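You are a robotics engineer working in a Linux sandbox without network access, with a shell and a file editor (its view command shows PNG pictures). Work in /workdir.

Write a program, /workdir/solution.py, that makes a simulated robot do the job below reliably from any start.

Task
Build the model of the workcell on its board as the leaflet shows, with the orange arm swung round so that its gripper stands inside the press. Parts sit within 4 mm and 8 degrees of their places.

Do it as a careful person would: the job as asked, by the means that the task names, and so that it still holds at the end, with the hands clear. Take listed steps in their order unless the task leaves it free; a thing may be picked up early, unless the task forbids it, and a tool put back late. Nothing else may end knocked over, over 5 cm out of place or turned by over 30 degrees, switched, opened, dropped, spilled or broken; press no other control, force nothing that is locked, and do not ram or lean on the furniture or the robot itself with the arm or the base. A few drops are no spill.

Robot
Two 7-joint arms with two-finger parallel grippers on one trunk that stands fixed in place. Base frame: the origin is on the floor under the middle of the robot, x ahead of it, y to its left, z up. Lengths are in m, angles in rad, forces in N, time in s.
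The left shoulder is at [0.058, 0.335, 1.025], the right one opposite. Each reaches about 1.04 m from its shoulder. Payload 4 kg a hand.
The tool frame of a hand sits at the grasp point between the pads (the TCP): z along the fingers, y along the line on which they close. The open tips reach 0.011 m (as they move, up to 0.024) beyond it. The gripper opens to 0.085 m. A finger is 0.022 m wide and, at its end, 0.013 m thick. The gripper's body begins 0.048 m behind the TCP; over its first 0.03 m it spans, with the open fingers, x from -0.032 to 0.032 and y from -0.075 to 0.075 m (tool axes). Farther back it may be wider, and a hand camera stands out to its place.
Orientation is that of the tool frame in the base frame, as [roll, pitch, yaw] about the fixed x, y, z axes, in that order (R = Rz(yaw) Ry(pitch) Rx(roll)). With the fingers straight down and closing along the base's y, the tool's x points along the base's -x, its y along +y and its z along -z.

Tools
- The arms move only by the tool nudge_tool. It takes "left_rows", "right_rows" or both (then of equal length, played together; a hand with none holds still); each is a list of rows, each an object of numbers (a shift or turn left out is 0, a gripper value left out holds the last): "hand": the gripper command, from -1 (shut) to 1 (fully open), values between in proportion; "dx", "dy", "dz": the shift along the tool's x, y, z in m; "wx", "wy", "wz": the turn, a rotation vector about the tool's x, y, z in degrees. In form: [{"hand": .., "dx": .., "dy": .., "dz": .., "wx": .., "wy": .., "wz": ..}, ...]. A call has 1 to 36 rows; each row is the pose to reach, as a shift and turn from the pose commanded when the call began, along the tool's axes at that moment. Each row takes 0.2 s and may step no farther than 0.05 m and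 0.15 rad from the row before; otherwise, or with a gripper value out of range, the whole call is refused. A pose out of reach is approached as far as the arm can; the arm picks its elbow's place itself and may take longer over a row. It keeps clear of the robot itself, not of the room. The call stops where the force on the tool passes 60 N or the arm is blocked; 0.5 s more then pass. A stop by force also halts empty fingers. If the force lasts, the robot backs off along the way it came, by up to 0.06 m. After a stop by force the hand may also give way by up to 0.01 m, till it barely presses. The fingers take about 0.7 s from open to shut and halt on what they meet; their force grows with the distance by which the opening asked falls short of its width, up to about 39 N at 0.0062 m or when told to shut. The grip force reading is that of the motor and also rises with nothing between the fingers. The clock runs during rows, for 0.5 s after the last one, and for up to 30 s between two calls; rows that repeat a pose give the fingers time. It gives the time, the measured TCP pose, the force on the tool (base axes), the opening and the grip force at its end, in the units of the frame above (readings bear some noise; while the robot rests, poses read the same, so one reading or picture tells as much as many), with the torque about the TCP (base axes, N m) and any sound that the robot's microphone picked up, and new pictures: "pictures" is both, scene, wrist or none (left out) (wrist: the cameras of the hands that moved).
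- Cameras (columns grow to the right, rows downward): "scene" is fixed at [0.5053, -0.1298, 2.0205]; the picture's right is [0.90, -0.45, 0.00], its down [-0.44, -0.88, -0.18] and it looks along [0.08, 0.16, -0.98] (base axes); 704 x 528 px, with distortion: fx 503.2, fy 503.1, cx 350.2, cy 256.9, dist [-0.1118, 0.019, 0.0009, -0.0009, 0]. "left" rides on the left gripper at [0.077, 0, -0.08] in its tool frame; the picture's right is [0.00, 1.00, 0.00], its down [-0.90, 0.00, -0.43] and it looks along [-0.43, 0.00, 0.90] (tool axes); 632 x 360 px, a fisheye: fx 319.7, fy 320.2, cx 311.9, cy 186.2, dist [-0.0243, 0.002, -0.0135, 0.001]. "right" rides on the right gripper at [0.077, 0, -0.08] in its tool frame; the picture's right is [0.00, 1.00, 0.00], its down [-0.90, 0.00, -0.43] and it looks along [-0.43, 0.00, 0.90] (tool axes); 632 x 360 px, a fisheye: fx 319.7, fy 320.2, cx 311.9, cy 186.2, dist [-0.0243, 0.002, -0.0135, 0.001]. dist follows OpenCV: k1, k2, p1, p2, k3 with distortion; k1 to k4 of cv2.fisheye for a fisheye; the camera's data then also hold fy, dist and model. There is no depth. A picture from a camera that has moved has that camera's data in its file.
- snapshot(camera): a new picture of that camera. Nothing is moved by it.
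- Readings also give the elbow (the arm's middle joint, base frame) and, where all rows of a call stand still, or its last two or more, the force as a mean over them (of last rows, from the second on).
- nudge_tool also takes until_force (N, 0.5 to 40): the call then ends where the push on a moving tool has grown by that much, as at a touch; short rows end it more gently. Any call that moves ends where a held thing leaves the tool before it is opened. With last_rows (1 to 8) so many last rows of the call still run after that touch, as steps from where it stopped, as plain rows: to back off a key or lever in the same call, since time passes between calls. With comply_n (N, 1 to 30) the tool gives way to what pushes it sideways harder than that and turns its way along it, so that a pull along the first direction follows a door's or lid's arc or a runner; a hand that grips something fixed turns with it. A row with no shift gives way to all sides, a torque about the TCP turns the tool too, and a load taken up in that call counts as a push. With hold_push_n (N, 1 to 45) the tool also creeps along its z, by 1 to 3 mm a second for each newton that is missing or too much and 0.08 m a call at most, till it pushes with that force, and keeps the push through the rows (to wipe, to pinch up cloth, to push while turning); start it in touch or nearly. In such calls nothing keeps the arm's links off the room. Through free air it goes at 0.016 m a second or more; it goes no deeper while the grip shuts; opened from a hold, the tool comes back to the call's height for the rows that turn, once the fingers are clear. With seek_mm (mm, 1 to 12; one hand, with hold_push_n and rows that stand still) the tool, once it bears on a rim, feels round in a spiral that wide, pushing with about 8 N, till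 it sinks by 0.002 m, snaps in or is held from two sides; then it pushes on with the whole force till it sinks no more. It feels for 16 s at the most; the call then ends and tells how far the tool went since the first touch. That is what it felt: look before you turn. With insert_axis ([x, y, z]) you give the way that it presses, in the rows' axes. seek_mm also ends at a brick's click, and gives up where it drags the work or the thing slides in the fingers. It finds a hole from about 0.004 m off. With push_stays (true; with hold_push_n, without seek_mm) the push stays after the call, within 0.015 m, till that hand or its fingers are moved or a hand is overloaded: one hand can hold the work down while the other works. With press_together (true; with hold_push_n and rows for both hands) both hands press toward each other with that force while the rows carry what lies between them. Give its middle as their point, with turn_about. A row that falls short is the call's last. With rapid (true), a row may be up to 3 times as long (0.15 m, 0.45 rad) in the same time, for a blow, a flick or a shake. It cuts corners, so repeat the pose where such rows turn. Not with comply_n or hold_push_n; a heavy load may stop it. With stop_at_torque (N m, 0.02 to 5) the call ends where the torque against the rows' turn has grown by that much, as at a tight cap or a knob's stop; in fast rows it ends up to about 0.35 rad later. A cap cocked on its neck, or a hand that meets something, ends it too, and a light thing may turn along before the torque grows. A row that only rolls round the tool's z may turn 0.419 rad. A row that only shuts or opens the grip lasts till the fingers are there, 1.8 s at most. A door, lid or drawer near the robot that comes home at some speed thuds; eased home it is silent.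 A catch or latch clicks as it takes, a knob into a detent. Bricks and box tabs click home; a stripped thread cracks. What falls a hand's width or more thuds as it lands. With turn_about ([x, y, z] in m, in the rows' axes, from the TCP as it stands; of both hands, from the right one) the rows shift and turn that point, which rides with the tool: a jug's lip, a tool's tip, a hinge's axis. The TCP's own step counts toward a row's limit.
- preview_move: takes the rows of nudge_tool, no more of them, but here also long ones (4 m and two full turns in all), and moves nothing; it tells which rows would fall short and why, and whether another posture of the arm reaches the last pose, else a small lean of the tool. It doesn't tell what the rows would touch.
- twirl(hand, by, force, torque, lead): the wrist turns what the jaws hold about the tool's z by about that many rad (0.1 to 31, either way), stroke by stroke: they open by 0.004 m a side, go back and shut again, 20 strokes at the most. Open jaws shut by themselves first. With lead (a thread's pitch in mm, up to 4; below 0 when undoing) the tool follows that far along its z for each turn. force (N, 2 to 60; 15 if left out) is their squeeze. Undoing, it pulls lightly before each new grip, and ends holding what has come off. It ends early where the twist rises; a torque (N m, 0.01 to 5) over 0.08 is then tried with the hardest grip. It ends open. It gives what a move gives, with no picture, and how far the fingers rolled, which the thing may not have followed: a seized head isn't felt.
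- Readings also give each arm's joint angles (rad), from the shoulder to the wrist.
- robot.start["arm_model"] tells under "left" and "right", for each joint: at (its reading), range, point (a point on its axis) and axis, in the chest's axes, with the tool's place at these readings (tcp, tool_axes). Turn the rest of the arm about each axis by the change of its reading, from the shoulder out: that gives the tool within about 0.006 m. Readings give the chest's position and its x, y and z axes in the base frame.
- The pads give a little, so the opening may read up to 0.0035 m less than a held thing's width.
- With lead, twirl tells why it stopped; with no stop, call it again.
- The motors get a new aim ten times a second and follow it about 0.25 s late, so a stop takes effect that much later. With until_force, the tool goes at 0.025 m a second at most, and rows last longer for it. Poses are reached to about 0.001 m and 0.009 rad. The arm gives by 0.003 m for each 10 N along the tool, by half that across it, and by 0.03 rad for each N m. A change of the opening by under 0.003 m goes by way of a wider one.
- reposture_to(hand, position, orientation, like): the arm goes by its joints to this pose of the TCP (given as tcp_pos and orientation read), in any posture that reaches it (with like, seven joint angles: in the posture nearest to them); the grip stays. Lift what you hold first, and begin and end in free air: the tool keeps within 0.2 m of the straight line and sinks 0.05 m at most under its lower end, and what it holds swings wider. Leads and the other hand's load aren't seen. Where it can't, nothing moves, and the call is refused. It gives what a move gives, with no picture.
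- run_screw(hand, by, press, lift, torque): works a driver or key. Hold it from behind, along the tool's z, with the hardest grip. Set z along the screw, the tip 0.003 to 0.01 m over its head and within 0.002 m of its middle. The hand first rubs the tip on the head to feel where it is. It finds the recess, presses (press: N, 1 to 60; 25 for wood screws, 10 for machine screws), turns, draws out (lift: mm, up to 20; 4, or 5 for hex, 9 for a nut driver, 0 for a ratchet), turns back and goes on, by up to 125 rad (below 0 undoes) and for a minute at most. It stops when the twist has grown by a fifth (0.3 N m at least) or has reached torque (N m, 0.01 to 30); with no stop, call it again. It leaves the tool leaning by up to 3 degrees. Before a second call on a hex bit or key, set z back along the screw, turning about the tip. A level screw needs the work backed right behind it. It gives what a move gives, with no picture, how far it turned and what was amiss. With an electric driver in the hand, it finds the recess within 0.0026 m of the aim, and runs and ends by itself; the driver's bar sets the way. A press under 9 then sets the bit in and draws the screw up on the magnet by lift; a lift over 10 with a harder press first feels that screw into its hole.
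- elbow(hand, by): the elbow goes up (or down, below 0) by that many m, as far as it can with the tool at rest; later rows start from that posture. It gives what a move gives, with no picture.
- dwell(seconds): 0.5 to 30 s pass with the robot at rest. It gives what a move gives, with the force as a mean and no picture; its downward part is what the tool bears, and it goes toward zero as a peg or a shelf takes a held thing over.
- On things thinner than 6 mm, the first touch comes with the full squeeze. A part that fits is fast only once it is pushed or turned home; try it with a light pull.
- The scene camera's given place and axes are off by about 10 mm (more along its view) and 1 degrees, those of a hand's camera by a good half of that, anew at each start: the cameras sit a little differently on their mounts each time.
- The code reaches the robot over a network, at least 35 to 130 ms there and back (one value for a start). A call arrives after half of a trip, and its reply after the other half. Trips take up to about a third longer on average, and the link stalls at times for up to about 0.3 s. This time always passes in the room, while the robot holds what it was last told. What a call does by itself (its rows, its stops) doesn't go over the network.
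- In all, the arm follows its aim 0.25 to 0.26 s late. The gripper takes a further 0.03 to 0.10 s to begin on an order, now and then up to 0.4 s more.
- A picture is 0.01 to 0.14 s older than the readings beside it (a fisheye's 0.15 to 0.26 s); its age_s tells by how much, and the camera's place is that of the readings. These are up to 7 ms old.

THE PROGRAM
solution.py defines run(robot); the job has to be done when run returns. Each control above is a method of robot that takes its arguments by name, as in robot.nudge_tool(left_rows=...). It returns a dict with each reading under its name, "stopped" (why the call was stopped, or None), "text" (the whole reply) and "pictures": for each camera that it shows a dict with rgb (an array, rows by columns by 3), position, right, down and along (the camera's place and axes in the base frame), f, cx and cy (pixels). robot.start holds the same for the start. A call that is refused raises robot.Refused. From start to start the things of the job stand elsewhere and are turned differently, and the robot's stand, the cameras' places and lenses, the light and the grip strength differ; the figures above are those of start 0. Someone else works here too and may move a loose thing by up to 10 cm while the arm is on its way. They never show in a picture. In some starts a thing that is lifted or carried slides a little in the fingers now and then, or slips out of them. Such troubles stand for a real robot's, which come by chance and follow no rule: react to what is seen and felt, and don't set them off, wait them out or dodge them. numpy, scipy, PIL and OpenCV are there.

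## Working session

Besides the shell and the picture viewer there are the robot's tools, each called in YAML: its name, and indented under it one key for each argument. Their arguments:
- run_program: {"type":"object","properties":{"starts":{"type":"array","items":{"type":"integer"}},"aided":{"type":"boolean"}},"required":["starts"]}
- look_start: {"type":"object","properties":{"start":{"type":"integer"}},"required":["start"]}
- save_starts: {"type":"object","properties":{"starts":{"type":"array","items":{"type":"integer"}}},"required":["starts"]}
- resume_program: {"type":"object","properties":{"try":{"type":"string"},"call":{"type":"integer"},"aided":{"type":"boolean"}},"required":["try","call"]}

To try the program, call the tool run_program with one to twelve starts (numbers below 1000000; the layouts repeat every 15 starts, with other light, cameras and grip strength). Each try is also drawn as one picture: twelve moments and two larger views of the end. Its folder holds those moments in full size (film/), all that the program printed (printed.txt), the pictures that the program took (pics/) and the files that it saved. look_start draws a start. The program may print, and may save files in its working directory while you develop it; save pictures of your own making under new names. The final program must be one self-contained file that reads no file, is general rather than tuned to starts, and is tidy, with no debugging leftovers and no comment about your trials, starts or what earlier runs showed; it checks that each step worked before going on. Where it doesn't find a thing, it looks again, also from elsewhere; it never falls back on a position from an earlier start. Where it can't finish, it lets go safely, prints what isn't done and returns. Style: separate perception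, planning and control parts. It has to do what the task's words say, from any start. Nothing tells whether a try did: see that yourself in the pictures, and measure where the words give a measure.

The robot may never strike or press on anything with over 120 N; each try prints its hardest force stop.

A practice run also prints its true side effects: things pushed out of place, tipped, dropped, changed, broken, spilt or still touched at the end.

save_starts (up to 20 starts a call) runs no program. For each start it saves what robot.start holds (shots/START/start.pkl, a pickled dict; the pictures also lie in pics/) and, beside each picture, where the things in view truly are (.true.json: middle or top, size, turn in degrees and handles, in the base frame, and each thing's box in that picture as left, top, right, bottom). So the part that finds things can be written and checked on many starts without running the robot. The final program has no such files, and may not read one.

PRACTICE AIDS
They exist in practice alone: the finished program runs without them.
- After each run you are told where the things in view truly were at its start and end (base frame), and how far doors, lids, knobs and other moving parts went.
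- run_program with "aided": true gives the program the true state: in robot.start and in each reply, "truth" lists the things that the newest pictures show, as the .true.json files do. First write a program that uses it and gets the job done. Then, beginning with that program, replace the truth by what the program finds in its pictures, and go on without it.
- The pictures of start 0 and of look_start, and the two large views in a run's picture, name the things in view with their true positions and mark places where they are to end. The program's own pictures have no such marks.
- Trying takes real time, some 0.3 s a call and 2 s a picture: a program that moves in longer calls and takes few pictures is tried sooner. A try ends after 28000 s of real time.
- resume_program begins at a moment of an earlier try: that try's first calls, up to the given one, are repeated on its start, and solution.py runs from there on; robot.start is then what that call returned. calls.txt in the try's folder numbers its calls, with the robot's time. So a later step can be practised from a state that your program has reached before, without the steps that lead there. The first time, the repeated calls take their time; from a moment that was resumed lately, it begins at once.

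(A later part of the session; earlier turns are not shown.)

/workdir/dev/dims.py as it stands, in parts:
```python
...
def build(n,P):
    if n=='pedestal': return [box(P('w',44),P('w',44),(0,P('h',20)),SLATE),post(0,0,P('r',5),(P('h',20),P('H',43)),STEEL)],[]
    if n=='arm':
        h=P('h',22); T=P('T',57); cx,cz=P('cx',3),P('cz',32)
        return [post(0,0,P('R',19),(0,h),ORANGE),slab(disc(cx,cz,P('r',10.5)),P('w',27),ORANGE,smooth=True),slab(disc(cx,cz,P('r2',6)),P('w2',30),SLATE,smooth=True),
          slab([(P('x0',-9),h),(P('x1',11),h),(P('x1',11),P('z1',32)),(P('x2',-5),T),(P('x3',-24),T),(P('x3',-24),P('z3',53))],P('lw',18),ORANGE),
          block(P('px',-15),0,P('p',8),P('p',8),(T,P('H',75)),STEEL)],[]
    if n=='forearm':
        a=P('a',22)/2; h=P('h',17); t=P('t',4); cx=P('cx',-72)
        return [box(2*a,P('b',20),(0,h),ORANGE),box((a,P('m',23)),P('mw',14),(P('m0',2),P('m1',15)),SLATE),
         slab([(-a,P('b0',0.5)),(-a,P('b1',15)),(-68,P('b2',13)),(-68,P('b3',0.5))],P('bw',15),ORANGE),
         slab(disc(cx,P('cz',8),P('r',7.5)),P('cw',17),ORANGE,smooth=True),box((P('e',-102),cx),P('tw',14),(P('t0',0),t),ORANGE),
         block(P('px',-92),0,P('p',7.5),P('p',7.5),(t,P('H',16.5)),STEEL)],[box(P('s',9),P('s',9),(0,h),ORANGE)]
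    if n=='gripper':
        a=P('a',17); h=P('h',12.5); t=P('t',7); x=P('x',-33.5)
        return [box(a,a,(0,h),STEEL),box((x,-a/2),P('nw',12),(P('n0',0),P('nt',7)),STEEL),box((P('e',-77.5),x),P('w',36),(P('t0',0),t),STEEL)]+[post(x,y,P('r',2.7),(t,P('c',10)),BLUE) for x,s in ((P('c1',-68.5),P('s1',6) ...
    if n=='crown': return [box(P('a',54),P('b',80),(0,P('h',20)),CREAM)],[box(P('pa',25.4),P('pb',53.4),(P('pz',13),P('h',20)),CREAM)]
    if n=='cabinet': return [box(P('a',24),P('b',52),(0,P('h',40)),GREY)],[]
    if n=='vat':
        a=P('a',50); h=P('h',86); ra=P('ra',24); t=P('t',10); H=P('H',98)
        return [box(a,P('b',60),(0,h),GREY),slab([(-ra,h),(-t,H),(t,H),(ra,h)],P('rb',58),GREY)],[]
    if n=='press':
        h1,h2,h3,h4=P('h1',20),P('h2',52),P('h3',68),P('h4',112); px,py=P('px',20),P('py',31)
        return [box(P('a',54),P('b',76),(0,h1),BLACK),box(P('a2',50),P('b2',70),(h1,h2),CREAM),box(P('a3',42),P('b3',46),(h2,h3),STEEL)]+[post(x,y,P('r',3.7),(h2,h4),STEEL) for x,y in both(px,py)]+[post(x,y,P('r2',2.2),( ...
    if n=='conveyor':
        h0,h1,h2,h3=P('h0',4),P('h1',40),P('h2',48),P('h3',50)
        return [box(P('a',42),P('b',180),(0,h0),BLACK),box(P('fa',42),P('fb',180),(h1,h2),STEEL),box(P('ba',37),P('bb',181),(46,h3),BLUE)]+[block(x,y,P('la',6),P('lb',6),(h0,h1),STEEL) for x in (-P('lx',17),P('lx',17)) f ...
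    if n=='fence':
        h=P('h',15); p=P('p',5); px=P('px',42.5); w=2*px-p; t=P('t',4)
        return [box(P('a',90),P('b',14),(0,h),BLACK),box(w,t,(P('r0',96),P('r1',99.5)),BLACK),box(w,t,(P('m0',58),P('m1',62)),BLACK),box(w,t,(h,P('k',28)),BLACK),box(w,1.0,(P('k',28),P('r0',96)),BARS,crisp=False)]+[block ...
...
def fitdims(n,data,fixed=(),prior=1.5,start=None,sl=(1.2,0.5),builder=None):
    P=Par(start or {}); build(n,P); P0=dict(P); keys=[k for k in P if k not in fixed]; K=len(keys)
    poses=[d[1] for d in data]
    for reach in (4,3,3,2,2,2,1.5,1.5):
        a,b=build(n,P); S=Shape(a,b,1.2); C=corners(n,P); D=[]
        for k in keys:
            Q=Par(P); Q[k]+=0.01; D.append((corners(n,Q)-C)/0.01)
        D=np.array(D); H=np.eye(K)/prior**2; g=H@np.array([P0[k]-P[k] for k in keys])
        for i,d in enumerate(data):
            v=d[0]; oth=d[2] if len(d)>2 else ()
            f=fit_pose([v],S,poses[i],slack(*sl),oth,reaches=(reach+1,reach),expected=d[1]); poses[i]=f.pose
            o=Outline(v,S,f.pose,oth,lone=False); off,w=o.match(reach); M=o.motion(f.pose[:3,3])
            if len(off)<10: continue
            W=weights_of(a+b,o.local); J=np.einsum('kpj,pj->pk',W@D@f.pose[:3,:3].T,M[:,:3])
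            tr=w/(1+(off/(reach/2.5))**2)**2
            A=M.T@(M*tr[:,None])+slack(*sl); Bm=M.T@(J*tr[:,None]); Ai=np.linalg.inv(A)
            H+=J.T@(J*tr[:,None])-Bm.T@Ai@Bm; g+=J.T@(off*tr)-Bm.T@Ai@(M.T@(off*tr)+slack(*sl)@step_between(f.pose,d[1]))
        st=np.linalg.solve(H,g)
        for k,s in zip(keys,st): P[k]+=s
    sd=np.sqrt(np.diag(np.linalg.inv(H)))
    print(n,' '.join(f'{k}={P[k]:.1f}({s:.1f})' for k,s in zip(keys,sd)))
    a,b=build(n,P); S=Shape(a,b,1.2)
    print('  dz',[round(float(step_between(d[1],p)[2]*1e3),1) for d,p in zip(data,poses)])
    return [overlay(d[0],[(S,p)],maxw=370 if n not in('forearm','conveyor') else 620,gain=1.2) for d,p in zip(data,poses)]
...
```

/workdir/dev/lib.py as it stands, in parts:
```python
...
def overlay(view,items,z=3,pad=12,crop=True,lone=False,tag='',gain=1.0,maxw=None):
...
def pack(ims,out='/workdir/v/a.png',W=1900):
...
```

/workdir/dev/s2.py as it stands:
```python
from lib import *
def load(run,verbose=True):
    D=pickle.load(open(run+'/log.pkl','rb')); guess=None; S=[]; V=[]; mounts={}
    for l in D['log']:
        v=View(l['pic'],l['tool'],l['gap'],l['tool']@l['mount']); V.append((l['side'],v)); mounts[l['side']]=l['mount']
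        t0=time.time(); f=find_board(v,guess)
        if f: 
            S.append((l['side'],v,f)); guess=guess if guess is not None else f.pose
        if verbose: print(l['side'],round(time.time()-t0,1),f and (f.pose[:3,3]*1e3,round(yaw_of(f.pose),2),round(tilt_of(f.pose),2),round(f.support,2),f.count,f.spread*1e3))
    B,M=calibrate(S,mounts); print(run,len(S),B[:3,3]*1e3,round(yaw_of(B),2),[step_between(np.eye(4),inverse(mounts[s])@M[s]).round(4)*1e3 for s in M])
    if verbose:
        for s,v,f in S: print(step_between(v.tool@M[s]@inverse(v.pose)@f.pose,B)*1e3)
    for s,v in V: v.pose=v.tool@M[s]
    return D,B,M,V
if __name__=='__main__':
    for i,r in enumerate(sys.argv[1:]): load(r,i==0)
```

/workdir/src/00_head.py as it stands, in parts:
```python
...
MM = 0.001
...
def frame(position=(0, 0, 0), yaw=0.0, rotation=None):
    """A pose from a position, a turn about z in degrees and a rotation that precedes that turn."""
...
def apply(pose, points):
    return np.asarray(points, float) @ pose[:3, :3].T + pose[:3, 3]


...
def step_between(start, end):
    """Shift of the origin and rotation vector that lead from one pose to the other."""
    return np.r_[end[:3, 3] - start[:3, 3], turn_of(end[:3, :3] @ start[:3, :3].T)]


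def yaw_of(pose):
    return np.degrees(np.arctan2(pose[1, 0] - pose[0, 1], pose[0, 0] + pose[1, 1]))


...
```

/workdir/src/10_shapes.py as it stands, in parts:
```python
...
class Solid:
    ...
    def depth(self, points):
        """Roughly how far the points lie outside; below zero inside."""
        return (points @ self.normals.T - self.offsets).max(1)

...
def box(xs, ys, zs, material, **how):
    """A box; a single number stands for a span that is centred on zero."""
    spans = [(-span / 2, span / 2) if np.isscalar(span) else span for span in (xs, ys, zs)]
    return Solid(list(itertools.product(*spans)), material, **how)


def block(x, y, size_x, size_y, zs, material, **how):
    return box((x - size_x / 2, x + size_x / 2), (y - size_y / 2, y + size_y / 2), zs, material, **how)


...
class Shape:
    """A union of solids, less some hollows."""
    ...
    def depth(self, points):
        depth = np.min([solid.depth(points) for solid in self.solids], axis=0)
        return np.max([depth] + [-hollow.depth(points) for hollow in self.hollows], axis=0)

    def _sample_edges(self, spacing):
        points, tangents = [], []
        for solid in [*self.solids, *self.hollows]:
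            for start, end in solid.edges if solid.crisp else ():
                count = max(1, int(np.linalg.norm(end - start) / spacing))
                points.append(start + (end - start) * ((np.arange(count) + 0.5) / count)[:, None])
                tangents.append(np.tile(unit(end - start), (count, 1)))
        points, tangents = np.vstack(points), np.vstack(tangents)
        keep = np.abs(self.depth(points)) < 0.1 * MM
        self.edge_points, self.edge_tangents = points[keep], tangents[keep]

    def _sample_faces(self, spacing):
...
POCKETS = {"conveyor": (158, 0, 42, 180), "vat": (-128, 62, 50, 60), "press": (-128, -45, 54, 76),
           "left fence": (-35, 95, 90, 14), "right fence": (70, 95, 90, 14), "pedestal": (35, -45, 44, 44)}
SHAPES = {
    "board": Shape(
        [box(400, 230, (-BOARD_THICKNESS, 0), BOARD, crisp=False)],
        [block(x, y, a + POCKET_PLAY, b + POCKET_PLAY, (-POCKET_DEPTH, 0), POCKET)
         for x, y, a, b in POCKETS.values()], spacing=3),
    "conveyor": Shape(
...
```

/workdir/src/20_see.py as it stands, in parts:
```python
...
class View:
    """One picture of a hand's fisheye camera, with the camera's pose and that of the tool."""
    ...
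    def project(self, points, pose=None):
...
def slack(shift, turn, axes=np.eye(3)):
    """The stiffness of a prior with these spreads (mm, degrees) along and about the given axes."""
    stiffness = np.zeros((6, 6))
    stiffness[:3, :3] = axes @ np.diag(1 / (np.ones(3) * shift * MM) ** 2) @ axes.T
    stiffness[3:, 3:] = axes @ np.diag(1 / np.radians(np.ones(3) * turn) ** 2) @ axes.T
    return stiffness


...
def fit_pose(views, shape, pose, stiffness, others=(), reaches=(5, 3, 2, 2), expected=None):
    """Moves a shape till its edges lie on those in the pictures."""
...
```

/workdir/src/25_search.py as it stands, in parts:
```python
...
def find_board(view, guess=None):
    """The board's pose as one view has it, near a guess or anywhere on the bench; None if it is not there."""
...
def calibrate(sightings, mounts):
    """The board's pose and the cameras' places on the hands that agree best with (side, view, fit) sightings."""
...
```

```bash
cd /workdir && cut -c1-230 runs/010_start5/printed.txt | grep -v '^\.\.\.' ; echo; for s in 4 6 7 8; do grep -A3 '^OFF' runs/010_start$s/printed.txt | grep 'OFF\|push' | cut -c1-130; done | head -48;  sed -n 13,22p runs/010_start9/printed.txt | cut -c1-200
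```

```text
left [-1.3  0.9 -0.1 -0.5  1.3  4.7] [-1.3  1.   0.   0.5  2.3  4.2] [-1.3  1.  -0.1  0.5  2.3  4.2]
left [ 0.   0.4  0.1 -0.5 -0.7 -0.3] [ 0.3  0.2 -0.1  0.5  0.3  0.3] [0.3 0.2 0.  0.5 0.3 0.3]
left [ 1.4 -0.  -0.1  0.4  1.3  1.2] [ 1.2 -1.3  0.4  0.5 -0.7 -0.7] [ 1.2 -1.3  0.3  0.5 -0.7 -0.7]
left [ 0.5  0.4 -0.9  0.5 -0.7 -0.7] [ 0.2  0.6 -0.6  0.5 -0.7 -0.7] [ 0.2  0.6 -0.8  0.5 -0.7 -0.7]
left [-1.7  0.2  1.6  4.8  1.2  1.8] [-1.5  0.2  1.6  2.7  1.4  1. ] [-1.5  0.2  1.6  2.7  1.4  1. ]
left [ 0.4 -1.3 -0.2 -3.4 -5.  -3.3] [ 0.3 -1.2 -0.2 -5.4 -4.6 -3.3] [ 0.3 -1.2 -0.2 -5.4 -4.6 -3.3]
right [-0.3  1.2 -2.1  1.5  6.3 -2.3] [-0.5  0.2 -1.8  1.4  4.3 -0.3] [-0.5  0.2 -1.9  1.4  4.3 -0.3]
right [ 1.2  3.   1.8  2.3 -0.7  1.1] [ 1.3  3.4  1.6 -1.4 -1.7 -0.7] [ 1.3  3.4  1.7 -1.4 -1.7 -0.7]
right [-1.8 -2.8 -0.5  2.3 -0.7  1.1] [-1.8 -2.8 -0.4 -0.5 -1.7 -2.3] [-1.8 -2.8 -0.5 -0.5 -1.7 -2.3]
right [ 1.1  0.2 -1.2 -0.5 -1.7 -2.3] [ 0.9  0.5 -0.9 -0.5 -1.7 -2.3] [ 0.9  0.5 -1.  -0.5 -1.7 -2.3]
right [-1.3  0.2  0.3  4.6  2.4 -0.7] [-1.3  0.4  0.2  3.9  4.3  1.8] [-1.3  0.4  0.3  3.7  3.2  0.1]
right [-0.5 -0.7  1.2 -3.  -3.1  2.8] [-0.5 -0.7  1.  -3.  -3.1  2.8] [-0.4 -0.7  1.2 -3.  -3.1  2.8]
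board [685.07 110.06 753.54] -89.98086457948082
gap 0.0437
held 0.8278145695364238 151 [-1.08  1.31  0.24  0.25 -1.28 -0.99]
servo err [-0.33 -0.65  0.35  2.18 -5.44  2.07] byreading [-0.64 -1.23  0.44  2.05 -6.31  1.3 ] 0.69 334 0.64 151 inhand [-0.12 -0.03 -0.03]
servo err [ 0.34  0.78 -0.06  2.72  5.35 -7.48] byreading [ 0.25  1.02 -0.75  6.12  5.65 -8.75] 0.63 321 0.67 151 inhand [-0.1  -0.01  0.01]
servo err [-0.3   0.55 -0.1  -6.18  0.84  1.48] byreading [-0.41  0.16  0.25 -1.11  1.7   2.31] 0.63 334 0.62 151 inhand [-0.11 -0.03 -0.01]
servoed err [ 0.37 -1.27 -0.6   7.5  -5.33  0.22] byreading [ 1.13 -1.3   1.74  3.05 -5.31  0.3 ] 0.65 330 0.65 151 inhand [-0.12 -0.04 -0.03]
step[0.3, 0, 0, 0, 0, 0] err [ 0.44 -1.24 -0.54  7.15 -5.09  0.63] byreading [ 1.13 -1.2   1.74  3.05 -5.31  0.3 ] 0.63 330 0.66 151 inhand [-0.12 -0.04 -0.03]
step[0, 0.3, 0, 0, 0, 0] err [ 0.38  0.41 -0.11  2.31 -3.99  0.57] byreading [-0.17  0.8  -0.06  3.05 -5.31  0.3 ] 0.69 334 0.64 151 inhand [-0.09 -0.03  0.  ]
step[-0.3, -0.3, 0, 0, 0, 3] err [ 0.38  0.4  -0.1   2.22 -3.96  0.63] byreading [-0.17  0.8  -0.06  3.05 -5.31  0.3 ] 0.69 334 0.64 151 inhand [-0.09 -0.03 -0.01]
step[0, 0, 0, 0, 0, -3] err [ 0.37  0.41 -0.12  2.44 -3.97  0.6 ] byreading [-0.17  0.8  -0.06  3.05 -5.31  0.3 ] 0.69 334 0.64 151 inhand [-0.1  -0.02 -0.01]
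before err [ 0.4   0.4  -0.09  2.22 -4.05  0.7 ] byreading [-0.17  0.8  -0.06  3.05 -5.31  0.3 ] 0.69 334 0.64 151 inhand [-0.09 -0.03  0.  ]
  stopped stopped in row 7 (right hand): the force on the tool changed by as much as was asked; the commanded pose now lies on the row's line, as far along as the tool got
OFF [0. 0. 0. 0. 0. 0.] mode 1 sank 7.299999999999973 [-0.9 -0.9 -3.2] [ 0.01  0.01 -0.02] dt 1.8999999999999915
 push sank 12.299999999999978 [-4.3 -1.7  4.1] dt 4.099999999999994 ["right joints allow a turn about the tool's z of: [2.443, -3.84]"]
down err [ -0.9   -0.04 -12.16  -1.79   1.12   0.27] byreading [ -1.91  -0.36 -11.46   4.08   1.68   0.28] 0.6 303 0.66 151 inhand [-0.1  -0.08  0.07]
before err [ 0.62 -1.28 -5.57  7.65  2.58  1.41] byreading [-0.71 -0.86 -5.36  4.08  1.68  1.28] 0.57 293 0.77 151 inhand [ 0.08 -0.03  0.07]
  stopped stopped in row 7 (right hand): the force on the tool changed by as much as was asked; the commanded pose now lies on the row's line, as far along as the tool got
OFF [0.7 0.  0.  0.  0.  0. ] mode 1 sank 7.199999999999984 [-1.  -0.6 -2.1] [0.03 0.07 0.02] dt 1.8000000000000114
 push sank 7.299999999999973 [-4.  -2.3  5.1] dt 4.0 ["right joints allow a turn about the tool's z of: [2.443, -3.84]"]
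before err [ 0.76  0.53 -4.4   0.41 -1.46 -0.16] byreading [ 0.29  1.63 -3.66 -2.12 -1.29  1.31] 0.57 296 0.66 151 inhand [-0.09 -0.04  0.05]
  stopped stopped in row 6 (right hand): the force on the tool changed by as much as was asked; the commanded pose now lies on the row's line, as far along as the tool got
OFF [1.2 0.  0.  0.  0.  0. ] mode 1 sank 3.0000000000000027 [-0.4 -1.  -1.9] [-0.01  0.05  0.02] dt 1.700000000000017
 push sank 3.4999999999999476 [-3.3 -2.2  4.6] dt 3.9000000000000057 ["right joints allow a turn about the tool's z of: [2.443, -3.84]"]
before err [-0.17  1.14 -5.86 -3.64 -2.2   2.35] byreading [-0.74  0.56 -5.66 -1.12 -3.3   2.31] 0.57 320 0.74 151 inhand [ 0.09 -0.06  0.08]
  stopped stopped in row 5 (right hand): the force on the tool changed by as much as was asked; the commanded pose now lies on the row's line, as far along as the tool got
OFF [0.  1.8 0.  0.  0.  0. ] mode 1 sank 2.9000000000000137 [-0.8  0.8 -3.4] [ 0.02  0.03 -0.02] dt 1.6000000000000227
 push sank 3.0000000000000027 [-2.8 -3.1  4.9] dt 3.8000000000000114 ["right joints allow a turn about the tool's z of: [2.443, -3.84]"]
before err [ 0.04  1.54 -5.7  -3.88 -0.59 -2.95] byreading [ 0.16 -0.4  -5.66 -0.11 -0.3  -2.7 ] 0.64 308 0.8 151 inhand [ 0.07 -0.05  0.09]
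  stopped stopped in row 4 (right hand): the force on the tool changed by as much as was asked; the commanded pose now lies on the row's line, as far along as the tool got
OFF [2.5 0.  0.  0.  0.  0. ] mode 1 sank 0.49999999999994493 [ 0.2  0.9 -2.1] [-0.08 -0.04 -0.03] dt 1.4000000000000057
 push sank 0.7000000000000339 [-1.1 -0.9  4.3] dt 3.700000000000017 ["right joints allow a turn about the tool's z of: [2.443, -3.84]"]
before err [ 3.82 -0.94 -4.66  7.02 -3.7  -1.65] byreading [ 4.03 -0.43 -3.96  2.05 -5.31 -0.7 ] 0.65 297 0.79 151 inhand [ 0.09 -0.03  0.05]
  stopped stopped in row 4 (right hand): the force on the tool changed by as much as was asked; the commanded pose now lies on the row's line, as far along as the tool got
OFF [ 0.  0.  0.  0.  0. 52.] mode 1 sank 0.49999999999994493 [-1.  -0.5 -1.9] [-0.02 -0.03 -0.02] dt 1.3000000000000114
 push sank 1.0000000000000009 [-2.5 -2.8  3.6] dt 3.5 ["right joints allow a turn about the tool's z of: [2.618, -3.84]"]
before err [-0.92  0.68 -5.63 -4.99  4.79 50.06] byreading [-0.76  0.9  -5.65 -1.19  3.68 49.31] 0.61 317 0.68 151 inhand [ 0.04 -0.05  0.08]
  stopped stopped in row 4 (right hand): the force on the tool changed by as much as was asked; the commanded pose now lies on the row's line, as far along as the tool got
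OFF [ 0.  0.  0.  0.  0. 90.] mode 1 sank 0.09999999999998899 [ 0.8  0.3 -1.5] [ 0.03  0.01 -0.04] dt 1.3000000000000114
 push sank 0.19999999999997797 [-2.4 -1.7  5.3] dt 3.5 ["right joints allow a turn about the tool's z of: [2.618, -3.665]"]
before err [-0.98  0.08 -5.03 -2.81  4.16 88.74] byreading [-1.28 -0.74 -5.55 -1.18  1.65 89.31] 0.68 305 0.68 151 inhand [ 0.05 -0.06  0.01]
  stopped stopped in row 4 (right hand): the force on the tool changed by as much as was asked; the commanded pose now lies on the row's line, as far along as the tool got
OFF [2.  1.5 0.  0.  0.  0. ] mode 1 sank 0.09999999999998899 [-3.1 -1.6 -1.1] [-0.05  0.02 -0.06] dt 1.5
  stopped stopped in row 8 (right hand): it sank and bears again, or is held from two sides; the commanded pose is now the measured one
 push sank 7.299999999999973 [-0.2  1.5 -1.9] dt 6.199999999999989 ["right joints allow a turn about the tool's z of: [2.443, -3.84]", 'the right tool went since the first touch: [-0.0011, -0.002, -0.0067]', 'stopped in row 8 (rig
down err [ -0.95  -0.12 -12.09  -0.82  -2.71   4.54] byreading [ -0.87   0.03 -12.76   4.07  -2.31   5.29] 0.59 306 0.69 151 inhand [-0.23 -0.06  0.08]
[{'name': 'model pedestal', 'centre': [0.641, 0.075, 0.767], 'size': [0.044, 0.044, 0.043], 'yaw': -90.0, 'tilt': 0, 'foot_top_z': [0.746, 0.789]}]

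OFF [0. 0. 0. 0. 0. 0.] mode 1 sank 11.700000000000044 [ 0.   0.6 -2.4] [-0.01  0.03 -0.03] dt 2.5
OFF [0.7 0.  0.  0.  0.  0. ] mode 1 sank 9.299999999999976 [-0.4  0.3 -2.6] [-0.03  0.02  0.01] dt 2.5999999999999943
OFF [1.2 0.  0.  0.  0.  0. ] mode 1 sank 6.49999999999995 [-1.5 -0.4 -2.7] [ 0.01  0.03 -0.01] dt 1.5
 push sank 10.800000000000033 [-5.  -2.   2.8] dt 3.6999999999999886 ["right joints allow a turn about the tool's z of: [2.443, -3
OFF [0.  1.8 0.  0.  0.  0. ] mode 1 sank 2.5000000000000577 [ 0.3 -0.5 -1.8] [-0.01  0.   -0.05] dt 1.799999999999983
 push sank 2.6000000000000467 [-3.6 -2.2  4. ] dt 4.0 ["right joints allow a turn about the tool's z of: [2.443, -3.84]"]
OFF [2.5 0.  0.  0.  0.  0. ] mode 1 sank -0.29999999999996696 [-1.1  0.2 -2.2] [ 0.04  0.03 -0.03] dt 1.299999999999983
 push sank -0.09999999999998899 [-5.1 -1.3  3.9] dt 3.5 ["right joints allow a turn about the tool's z of: [2.443, -3.84]"]
OFF [ 0.  0.  0.  0.  0. 52.] mode 1 sank 0.300000000000078 [-1.   1.2 -2.2] [-0.01  0.   -0.01] dt 1.0999999999999943
 push sank 0.200000000000089 [-4.9 -2.8  4. ] dt 3.3000000000000114 ["right joints allow a turn about the tool's z of: [2.618, -3.
OFF [ 0.  0.  0.  0.  0. 90.] mode 1 sank 0.0 [-0.5  0.1 -2.5] [ 0.01 -0.01  0.01] dt 1.200000000000017
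 push sank 0.19999999999997797 [-4.8 -1.3  5.3] dt 3.3000000000000114 ["right joints allow a turn about the tool's z of: [2.618, -
OFF [2.  1.5 0.  0.  0.  0. ] mode 1 sank 0.09999999999998899 [-1.7  0.2 -2.1] [-0.01  0.02 -0.02] dt 1.200000000000017
 push sank 7.300000000000084 [ 0.7  1.2 -1.5] dt 7.0 ["right joints allow a turn about the tool's z of: [2.443, -3.84]", 'the righ
OFF [0. 0. 0. 0. 0. 0.] mode 1 sank 4.4000000000000705 [-1.8  0.9 -3.2] [-0.02  0.   -0.04] dt 1.9000000000000057
 push sank 4.5000000000000595 [-6.1 -2.8  4.7] dt 4.099999999999994 ["right joints allow a turn about the tool's z of: [2.443, -3.
OFF [0.7 0.  0.  0.  0.  0. ] mode 1 sank 1.2000000000000899 [-1.1  0.1 -2.1] [-0.02  0.01  0.  ] dt 1.5
 push sank 3.7000000000000366 [-4.8 -1.9  5.7] dt 3.700000000000017 ["right joints allow a turn about the tool's z of: [2.443, -3.
OFF [1.2 0.  0.  0.  0.  0. ] mode 1 sank 0.19999999999997797 [-0.2 -0.2 -1.8] [ 0.03 -0.03  0.  ] dt 1.6000000000000227
 push sank 0.39999999999995595 [-1.6 -1.8  4.7] dt 3.8000000000000114 ["right joints allow a turn about the tool's z of: [2.443, -
OFF [0.  1.8 0.  0.  0.  0. ] mode 1 sank 5.300000000000082 [ 0.8  0.7 -1.7] [-0.05 -0.05  0.01] dt 1.9000000000000057
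 push sank 5.50000000000006 [-2.5 -2.5  4.7] dt 4.099999999999994 ["right joints allow a turn about the tool's z of: [2.443, -3.84
OFF [2.5 0.  0.  0.  0.  0. ] mode 1 sank 3.0999999999999917 [ 0.   0.5 -1.4] [-0.02 -0.02  0.01] dt 1.799999999999983
 push sank 3.2999999999999696 [-2.2 -1.5  5.3] dt 4.0 ["right joints allow a turn about the tool's z of: [2.443, -3.84]"]
OFF [ 0.  0.  0.  0.  0. 52.] mode 1 sank 2.6999999999999247 [-0.8 -0.4 -3.2] [ 0.01 -0.02  0.01] dt 1.5999999999999943
 push sank 2.8000000000000247 [-2.9 -1.3  4.6] dt 3.8000000000000114 ["right joints allow a turn about the tool's z of: [2.618, -3
OFF [ 0.  0.  0.  0.  0. 90.] mode 1 sank 2.7000000000000357 [-0.6 -0.4 -1.5] [-0.01  0.    0.  ] dt 1.5
 push sank 2.8000000000000247 [-2.5 -1.9  4.2] dt 3.5999999999999943 ["right joints allow a turn about the tool's z of: [2.618, -3
OFF [2.  1.5 0.  0.  0.  0. ] mode 1 sank 1.5999999999999348 [-0.6 -0.3 -2.4] [-0.01  0.01  0.02] dt 1.4000000000000057
 push sank 9.299999999999976 [ 0.3 -0.6 -1.3] dt 7.400000000000006 ["right joints allow a turn about the tool's z of: [2.443, -3.8
OFF [0. 0. 0. 0. 0. 0.] mode 0 sank 7.600000000000051 [ 0.9 -0.5 -3.5] [-0.01  0.01  0.02] dt 1.2000000000000028
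 push sank 11.600000000000055 [-2.9 -2.3  4.3] dt 3.3999999999999915 ["right joints allow a turn about the tool's z of: [2.443, -3
OFF [0.7 0.  0.  0.  0.  0. ] mode 0 sank 5.39999999999996 [-0.3  0.9 -4.1] [-0.02  0.01  0.03] dt 1.200000000000017
 push sank 11.799999999999923 [-1.6 -0.8  5.2] dt 3.4000000000000057 ["right joints allow a turn about the tool's z of: [2.443, -3
OFF [1.2 0.  0.  0.  0.  0. ] mode 0 sank 4.6999999999999265 [-0.3 -1.  -2.7] [0.01 0.02 0.01] dt 1.0999999999999943
 push sank 4.899999999999904 [-4.6 -1.7  4.4] dt 3.3000000000000114 ["right joints allow a turn about the tool's z of: [2.443, -3.
OFF [0.  1.8 0.  0.  0.  0. ] mode 0 sank 3.6000000000000476 [-0.8 -0.1 -2.7] [-0.02 -0.03  0.04] dt 1.200000000000017
 push sank 3.6000000000000476 [-2.1 -2.3  4. ] dt 3.4000000000000057 ["right joints allow a turn about the tool's z of: [2.443, -3
OFF [2.5 0.  0.  0.  0.  0. ] mode 0 sank 1.6999999999999238 [-0.3  1.  -2.3] [-0.02 -0.01  0.01] dt 1.1999999999999886
 push sank 1.8999999999999018 [-1.6 -0.4  4.4] dt 3.4000000000000057 ["right joints allow a turn about the tool's z of: [2.443, -3
OFF [ 0.  0.  0.  0.  0. 52.] mode 0 sank 0.0 [-0.7  1.  -2.2] [0.02 0.02 0.  ] dt 1.1000000000000227
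 push sank 1.4000000000000679 [-0.4  0.5  4.4] dt 3.3000000000000114 ["right joints allow a turn about the tool's z of: [2.618, -3
OFF [ 0.  0.  0.  0.  0. 90.] mode 0 sank 0.19999999999997797 [-1.1  2.3 -1.3] [ 0.02  0.05 -0.05] dt 1.0999999999999943
 push sank 0.500000000000056 [-1.3  2.2  5.6] dt 3.299999999999983 ["right joints allow a turn about the tool's z of: [2.618, -3.8
OFF [2.  1.5 0.  0.  0.  0. ] mode 0 sank 0.0 [-2.8 -0.1  0. ] [0.04 0.04 0.04] dt 1.0999999999999943
 push sank 6.500000000000061 [-1.4  1.8 -1.5] dt 4.0 ["right joints allow a turn about the tool's z of: [2.443, -3.84]", 'the righ
OFF [0. 0. 0. 0. 0. 0.] mode 0 sank 7.399999999999962 [-0.9 -0.4 -2.9] [-0.02  0.01 -0.01] dt 1.3000000000000114
 push sank 13.399999999999967 [-6.5 -1.7  3.6] dt 3.4000000000000057 ["right joints allow a turn about the tool's z of: [2.443, -3
board [684.95 109.69 752.88] -89.95434131991199
gap 0.0441
held 0.7516339869281046 153 [-1.28 -0.64 -0.56 -0.37 -0.85 -1.27]
  stopped stopped in row 6 (right hand): the held thing left the tool; the commanded pose is now the measured one
servo err [-0.44  1.04  0.2  -7.43 -0.08  6.67] byreading [-1.57 -0.44  0.61 -1.45  1.17  8.2 ] 0.68 319 0.03 118 inhand [-0.02  0.05 -0.  ]
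servo err [-0.4   0.19  0.17  1.33  1.05 -2.3 ] byreading [ 0.19  0.17  0.41  7.73  2.23 -1.82] 0.69 320 0.03 118 inhand [-0.02 -0.02 -0.  ]
servo err [ 0.73  0.35 -0.79  1.27  1.03 -1.53] byreading [ 0.79 -0.83 -0.19  7.73  2.23 -1.82] 0.67 306 0.03 118 inhand [-0. -0. -0.]
servoed err [-0.47  0.12  0.14  1.77  1.23 -2.39] byreading [-1.51 -0.13 -0.59  7.73  2.23 -1.82] 0.68 320 0.04 118 inhand [-0.02 -0.03 -0.  ]
step[0.3, 0, 0, 0, 0, 0] err [-0.46  0.17  0.17  1.76  1.16 -2.26] byreading [-1.51 -0.13 -0.49  7.73  2.23 -1.82] 0.69 320 0.04 118 inhand [-0.03  0.    0.  ]
step[0, 0.3, 0, 0, 0, 0] err [-0.43  0.19  0.15  1.51  1.06 -2.37] byreading [-1.51 -0.13 -0.49  7.73  2.23 -1.82] 0.69 320 0.05 118 inhand [-0.02  0.01  0.  ]
```

```bash
cd /workdir/dev && cat > s3.py <<'EOF'
from lib import *
for st in (5,4,6,7):
    D=pickle.load(open(f'../runs/010_start{st}/log.pkl','rb')); L=[l for l in D['log'] if l['tag'].startswith(('servo','step'))]
    for a,b in zip(L,L[1:]):
        va=View(a['pic'],a['tool'],a['gap'],a['tool']@a['mount']); ga,gb=[cv2.cvtColor(l['pic']['rgb'],cv2.COLOR_RGB2GRAY) for l in (a,b)]
        m=va.free.astype(np.uint8); m[140:,220:410]=0
        p=cv2.goodFeaturesToTrack(ga,60,0.03,10,mask=m); q,ok,_=cv2.calcOpticalFlowPyrLK(ga,gb,p,None)
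        d=(q-p)[:,0]; print(st,b['tag'][:26].ljust(26),'flow',np.median(d,0),'read',step_between(a['tool'],b['tool'])*1e3)
ims=[]
from s2 import *
D=pickle.load(open(f'../runs/010_start5/log.pkl','rb'))
l=[l for l in D['log'] if l['tag']=='servoed'][0]
v=View(l['pic'],l['tool'],l['gap'],l['tool']@l['mount']); f=fit_pose([v],SHAPES['board'],frame([.685,.11,.754],-90),slack(10,2),[(SHAPES['pedestal'],frame([.64,.075,.758]))],reaches=(20,15,10,6,4,2,2))
pack([overlay(v,[(SHAPES['board'],f.pose)],z=2.5,crop=False,lone=True)])
EOF
python s3.py
```

```text
5 servo                      flow [0.26 0.01] read [  1.3    2.1   -1.2    4.1   11.97 -10.02]
5 servo                      flow [-1.47 -0.95] read [-0.8  -0.6   1.   -7.21 -3.95 11.06]
5 servoed                    flow [0.21 1.27] read [ 1.3  -1.6   1.5   4.16 -7.01 -2.01]
5 step[0.3, 0, 0, 0, 0, 0]   flow [-0.15 -0.31] read [0.  0.1 0.  0.  0.  0. ]
5 step[0, 0.3, 0, 0, 0, 0]   flow [0.57 0.24] read [-1.3  2.  -1.8  0.   0.   0. ]
5 step[-0.3, -0.3, 0, 0, 0,  flow [0.07 0.18] read [0. 0. 0. 0. 0. 0.]
5 step[0, 0, 0, 0, 0, -3]    flow [-0.2 -0.5] read [0. 0. 0. 0. 0. 0.]
4 servo                      flow [0.64 0.06] read [-2.  -1.  -3.5  0.   0.   0. ]
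4 servo                      flow [-0.81  0.66] read [ 2.1  -0.3   2.   -0.01  1.    8.  ]
4 servoed                    flow [ 0.22 -1.26] read [-1.8   0.2  -1.   -1.   -0.01 -9.  ]
4 step[0.3, 0, 0, 0, 0, 0]   flow [0.09 0.35] read [0. 0. 0. 0. 0. 0.]
4 step[0, 0.3, 0, 0, 0, 0]   flow [-0.1  -0.21] read [0. 0. 0. 0. 0. 0.]
4 step[-0.3, -0.3, 0, 0, 0,  flow [-0.22 -0.07] read [-0.5 -0.9  0.3  0.   0.   0. ]
4 step[0, 0, 0, 0, 0, -3]    flow [-0.11 -0.19] read [0.  0.1 0.  0.  0.  0. ]
6 servo                      flow [-0.68  2.45] read [ 2.2 -1.4  0.6  0.   0.   0. ]
6 servo                      flow [0.25 0.52] read [ -0.1    0.3    0.7    2.01   2.99 -12.  ]
6 servoed                    flow [-1.27  0.1 ] read [ 1.2  0.4 -2.5  0.   0.  12. ]
6 step[0.3, 0, 0, 0, 0, 0]   flow [-0.07 -0.2 ] read [0. 0. 0. 0. 0. 0.]
6 step[0, 0.3, 0, 0, 0, 0]   flow [0.02 0.06] read [0. 0. 0. 0. 0. 0.]
6 step[-0.3, -0.3, 0, 0, 0,  flow [-1.8   0.03] read [-0.6  -0.4  -0.6  -4.97 -5.02  3.99]
6 step[0, 0, 0, 0, 0, -3]    flow [-0.05 -0.16] read [0. 0. 0. 0. 0. 0.]
7 servo                      flow [0.03 0.48] read [ 0.6   0.6  -1.2  -4.14  7.03  0.98]
7 servo                      flow [ 0.13 -1.37] read [-0.3  0.5  2.  -1.   0.   9. ]
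7 servoed                    flow [0.96 0.83] read [  0.7   -1.     0.2   11.18  -2.03 -10.97]
7 step[0.3, 0, 0, 0, 0, 0]   flow [ 0.08 -0.17] read [0.  0.1 0.1 0.  0.  0. ]
7 step[0, 0.3, 0, 0, 0, 0]   flow [0.01 0.03] read [0. 0. 0. 0. 0. 0.]
7 step[-0.3, -0.3, 0, 0, 0,  flow [0.   0.04] read [ 0.  -0.1  0.   0.   0.   0. ]
7 step[0, 0, 0, 0, 0, -3]    flow [-0.01 -0.04] read [0. 0. 0. 0. 0. 0.]
```

View /workdir/v/a.png

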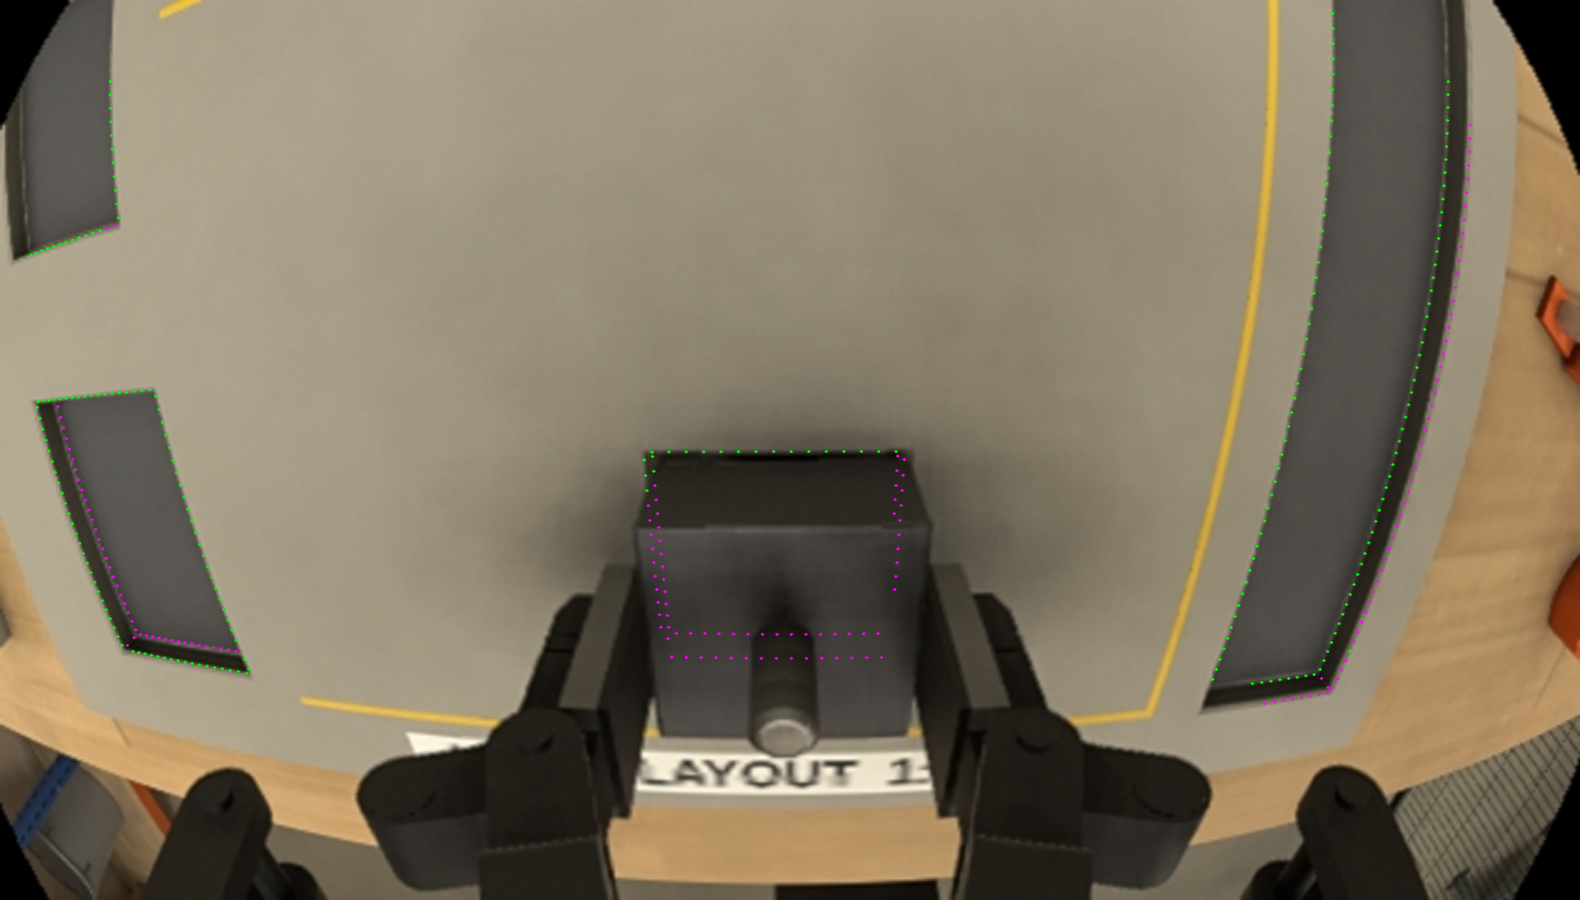

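```bash
cd /workdir/dev && cat > s4.py <<'EOF'
from lib import *
def loadrun(run):
    try: return pickle.load(open(run+'/cal.pkl','rb'))
    except Exception: pass
    D=pickle.load(open(run+'/log.pkl','rb')); guess=None; S=[]; mounts={}
    for l in D['log']:
        if l.get('tag','survey')!='survey': continue
        v=View(l['pic'],l['tool'],l['gap'],l['tool']@l['mount']); mounts[l['side']]=l['mount']; f=find_board(v,guess)
        if f: S.append((l['side'],v,f)); guess=guess if guess is not None else f.pose
    B,M=calibrate(S,mounts); print(run,len(S),B[:3,3]*1e3,round(yaw_of(B),2))
    D['B'],D['M']=B,M; pickle.dump(D,open(run+'/cal.pkl','wb')); return D
def views(D,tag='survey'): return [View(l['pic'],l['tool'],l['gap'],l['tool']@D['M'][l['side']]) for l in D['log'] if l.get('tag','survey')==tag]
RUNS=sorted(glob.glob('../runs/009*')+glob.glob('../runs/010*'))
if __name__=='__main__':
    for r in RUNS: D=loadrun(r)
    D=loadrun(RUNS[4]); v=views(D)[0]; f=fit_pose([v],SHAPES['board'],D['B'],slack(2,.3))
    X,Y=np.meshgrid(np.arange(-210,210,.25),np.arange(125,-125,-.25)); px=v.project(apply(f.pose,np.dstack([X,Y,0*X])*1e-3)).astype(np.float32)
    im=cv2.remap(v.rgb,px,None,cv2.INTER_CUBIC)
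    for x in range(-200,201,20): cv2.line(im,((x+210)*4,0),((x+210)*4,12),(0,0,255)); cv2.putText(im,str(x),((x+210)*4+2,24),0,.4,(0,0,255))
    for y in range(-120,121,20): cv2.line(im,(0,(125-y)*4),(12,(125-y)*4),(0,0,255)); cv2.putText(im,str(y),(14,(125-y)*4+4),0,.4,(0,0,255))
    pack([im])
EOF
python s4.py
```

```text
../runs/009_start0 12 [685.01 109.86 753.81] -90.03
../runs/009_start1 12 [685.22 109.79 753.52] -90.0
../runs/009_start3 12 [685.08 109.38 753.33] -89.96
../runs/010_start4 12 [685.14 110.03 753.22] -90.05
../runs/010_start5 12 [685.07 110.06 753.54] -89.98
../runs/010_start6 12 [685.12 109.65 754.23] -89.89
../runs/010_start7 12 [685.32 110.39 753.65] -89.98
../runs/010_start8 12 [685.3  110.08 753.51] -90.02
../runs/010_start9 12 [684.95 109.69 752.88] -89.95
```

View /workdir/v/a.png

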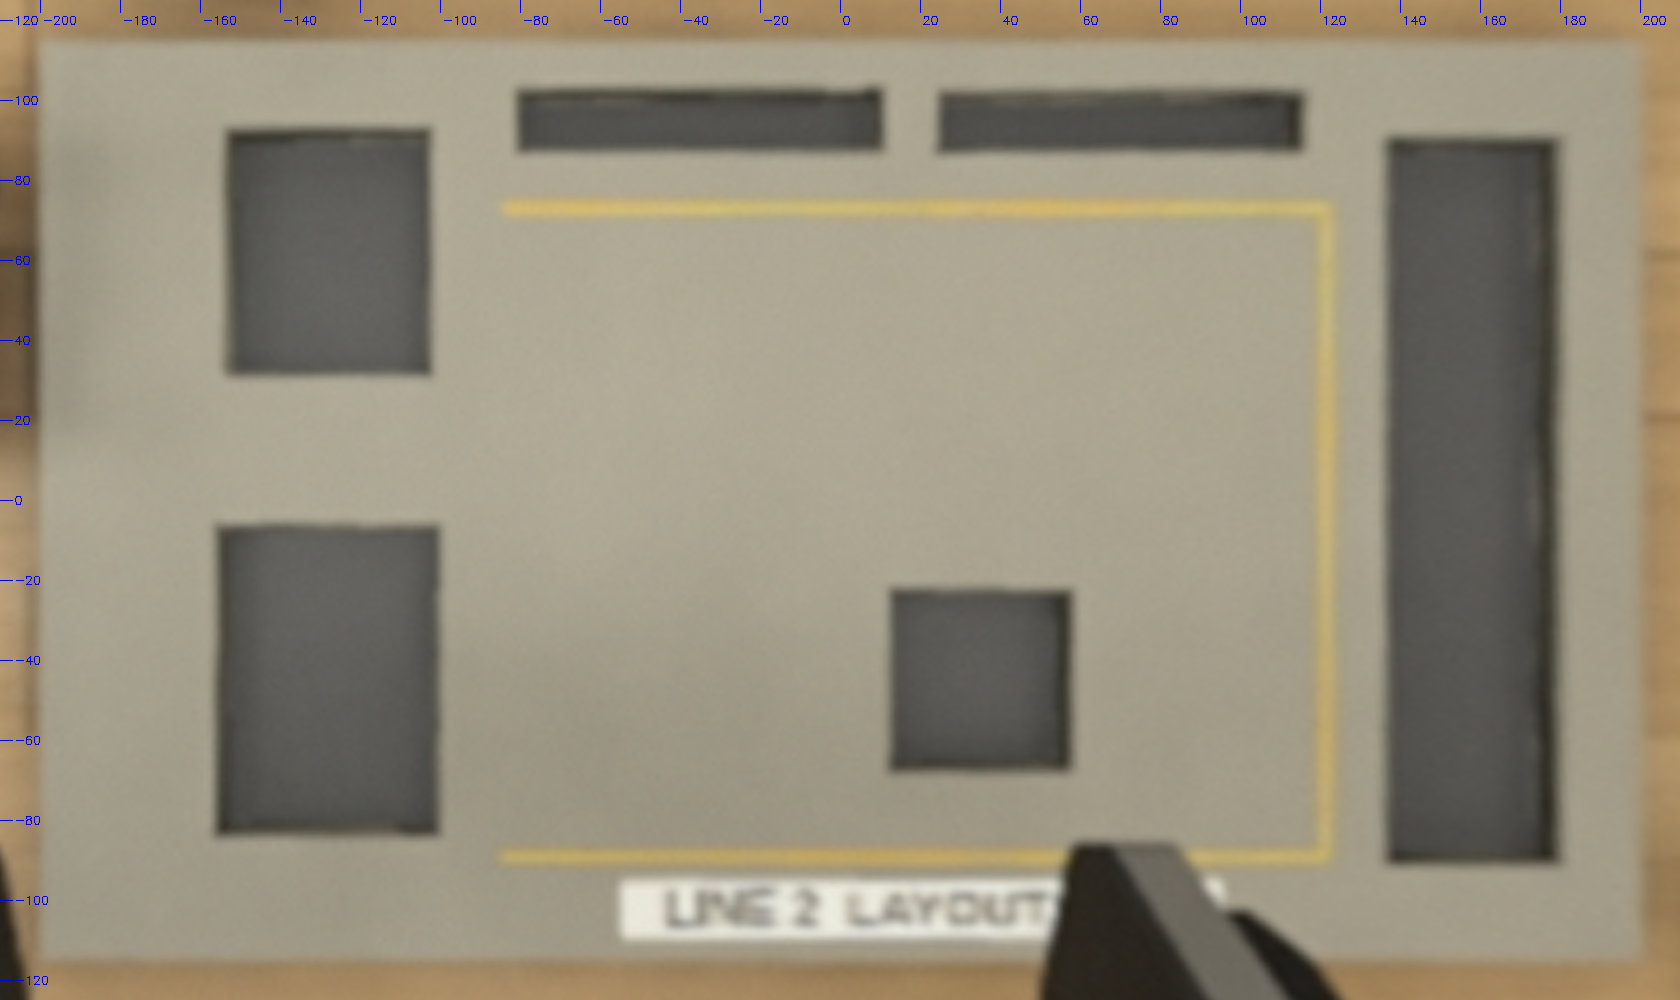

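```bash
cd /workdir && python - <<'EOF'
s=open('src/10_shapes.py').read()
old=s[s.index("        keep = np.abs(self.depth(points)) < 0.1 * MM"):s.index("        self.edge_points, self.edge_tangents")]
s=s.replace(old,"""        keep = np.abs(self.depth(points)) < 0.1 * MM
        keep &= np.min([solid.depth(points) for solid in self.solids], axis=0) > -0.1 * MM
""")
open('src/10_shapes.py','w').write(s)
s=open('dev/dims.py').read()
s=s.replace("    if n=='pedestal': return","""    if n=='board':
        w=P('lw',2.5); x0,x1,y0,y1=P('x0',-85),P('x1',121.5),P('y0',-89),P('y1',73); z=(-0.5,0.02)
        return [box((P('X0',-200),P('X1',200)),(P('Y0',-115),P('Y1',115)),(-14,0),BOARD),box((x0,x1+w/2),(y0-w/2,y0+w/2),z,YELLOW),box((x0,x1+w/2),(y1-w/2,y1+w/2),z,YELLOW),box((x1-w/2,x1+w/2),(y0,y1),z,YELLOW),
           box((P('l0',-55),P('l1',96)),(P('m0',-110),P('m1',-95)),z,WHITE)],[block(P(k[:3]+'x',x),P(k[:3]+'y',y),a+P(k[:3]+'a',1.4),b+P(k[:3]+'b',1.4),(-8,0),POCKET) for k,(x,y,a,b) in POCKETS.items()]
    if n=='pedestal': return""",1).replace("S=Shape(a,b,1.2)","S=Shape(a,b,3 if n=='board' else 1.2)")
open('dev/dims.py','w').write(s)
EOF
cd dev && cat > s5.py <<'EOF'
from dims import *
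from s4 import loadrun,views,RUNS
data=[]
for r in RUNS[3:]:
    D=loadrun(r); V=views(D); data+=[(V[i],frame([.685,.11,.754],-90)) for i in (0,4,5,6,10,11)]
ims=fitdims('board',data,fixed=('vatx','vaty','prex','prey','conx','cony'),sl=(1,0.2))
EOF
python s5.py
```

```text
board lw=3.3(0.0) x0=-84.8(0.2) x1=120.9(0.0) y0=-89.2(0.0) y1=73.2(0.0) X0=-200.1(0.1) X1=200.0(0.0) Y0=-115.0(0.0) Y1=115.0(0.0) l0=-55.1(0.2) l1=95.2(0.1) m0=-109.7(0.0) m1=-94.8(0.0) cona=1.4(0.0) conb=1.4(0.1) vata=1.2(0.1) vatb=1.5(0.1) prea=1.3(0.1) preb=1.5(0.1) lefx=-35.0(0.1) lefy=95.0(0.0) lefa=1.2(0.2) lefb=1.3(0.1) rigx=70.0(0.1) rigy=94.9(0.0) riga=1.2(0.2) rigb=1.3(0.1) pedx=35.0(0.0) pedy=-45.0(0.0) peda=1.4(0.1) pedb=1.6(0.1)
  dz [-1.1, -1.5, -0.3, -1.1, -0.4, -0.1, -0.8, 0.5, -0.2, -1.3, -1.0, 0.2, 0.2, 0.9, 0.3, 0.2, 1.1, 0.3, 1.0, 1.4, -0.5, -1.5, -0.7, 0.5, 1.7, -0.8, -0.7, -0.7, -1.0, 0.6, -1.3, -1.3, -0.5, 0.2, -0.8, -1.1]
```

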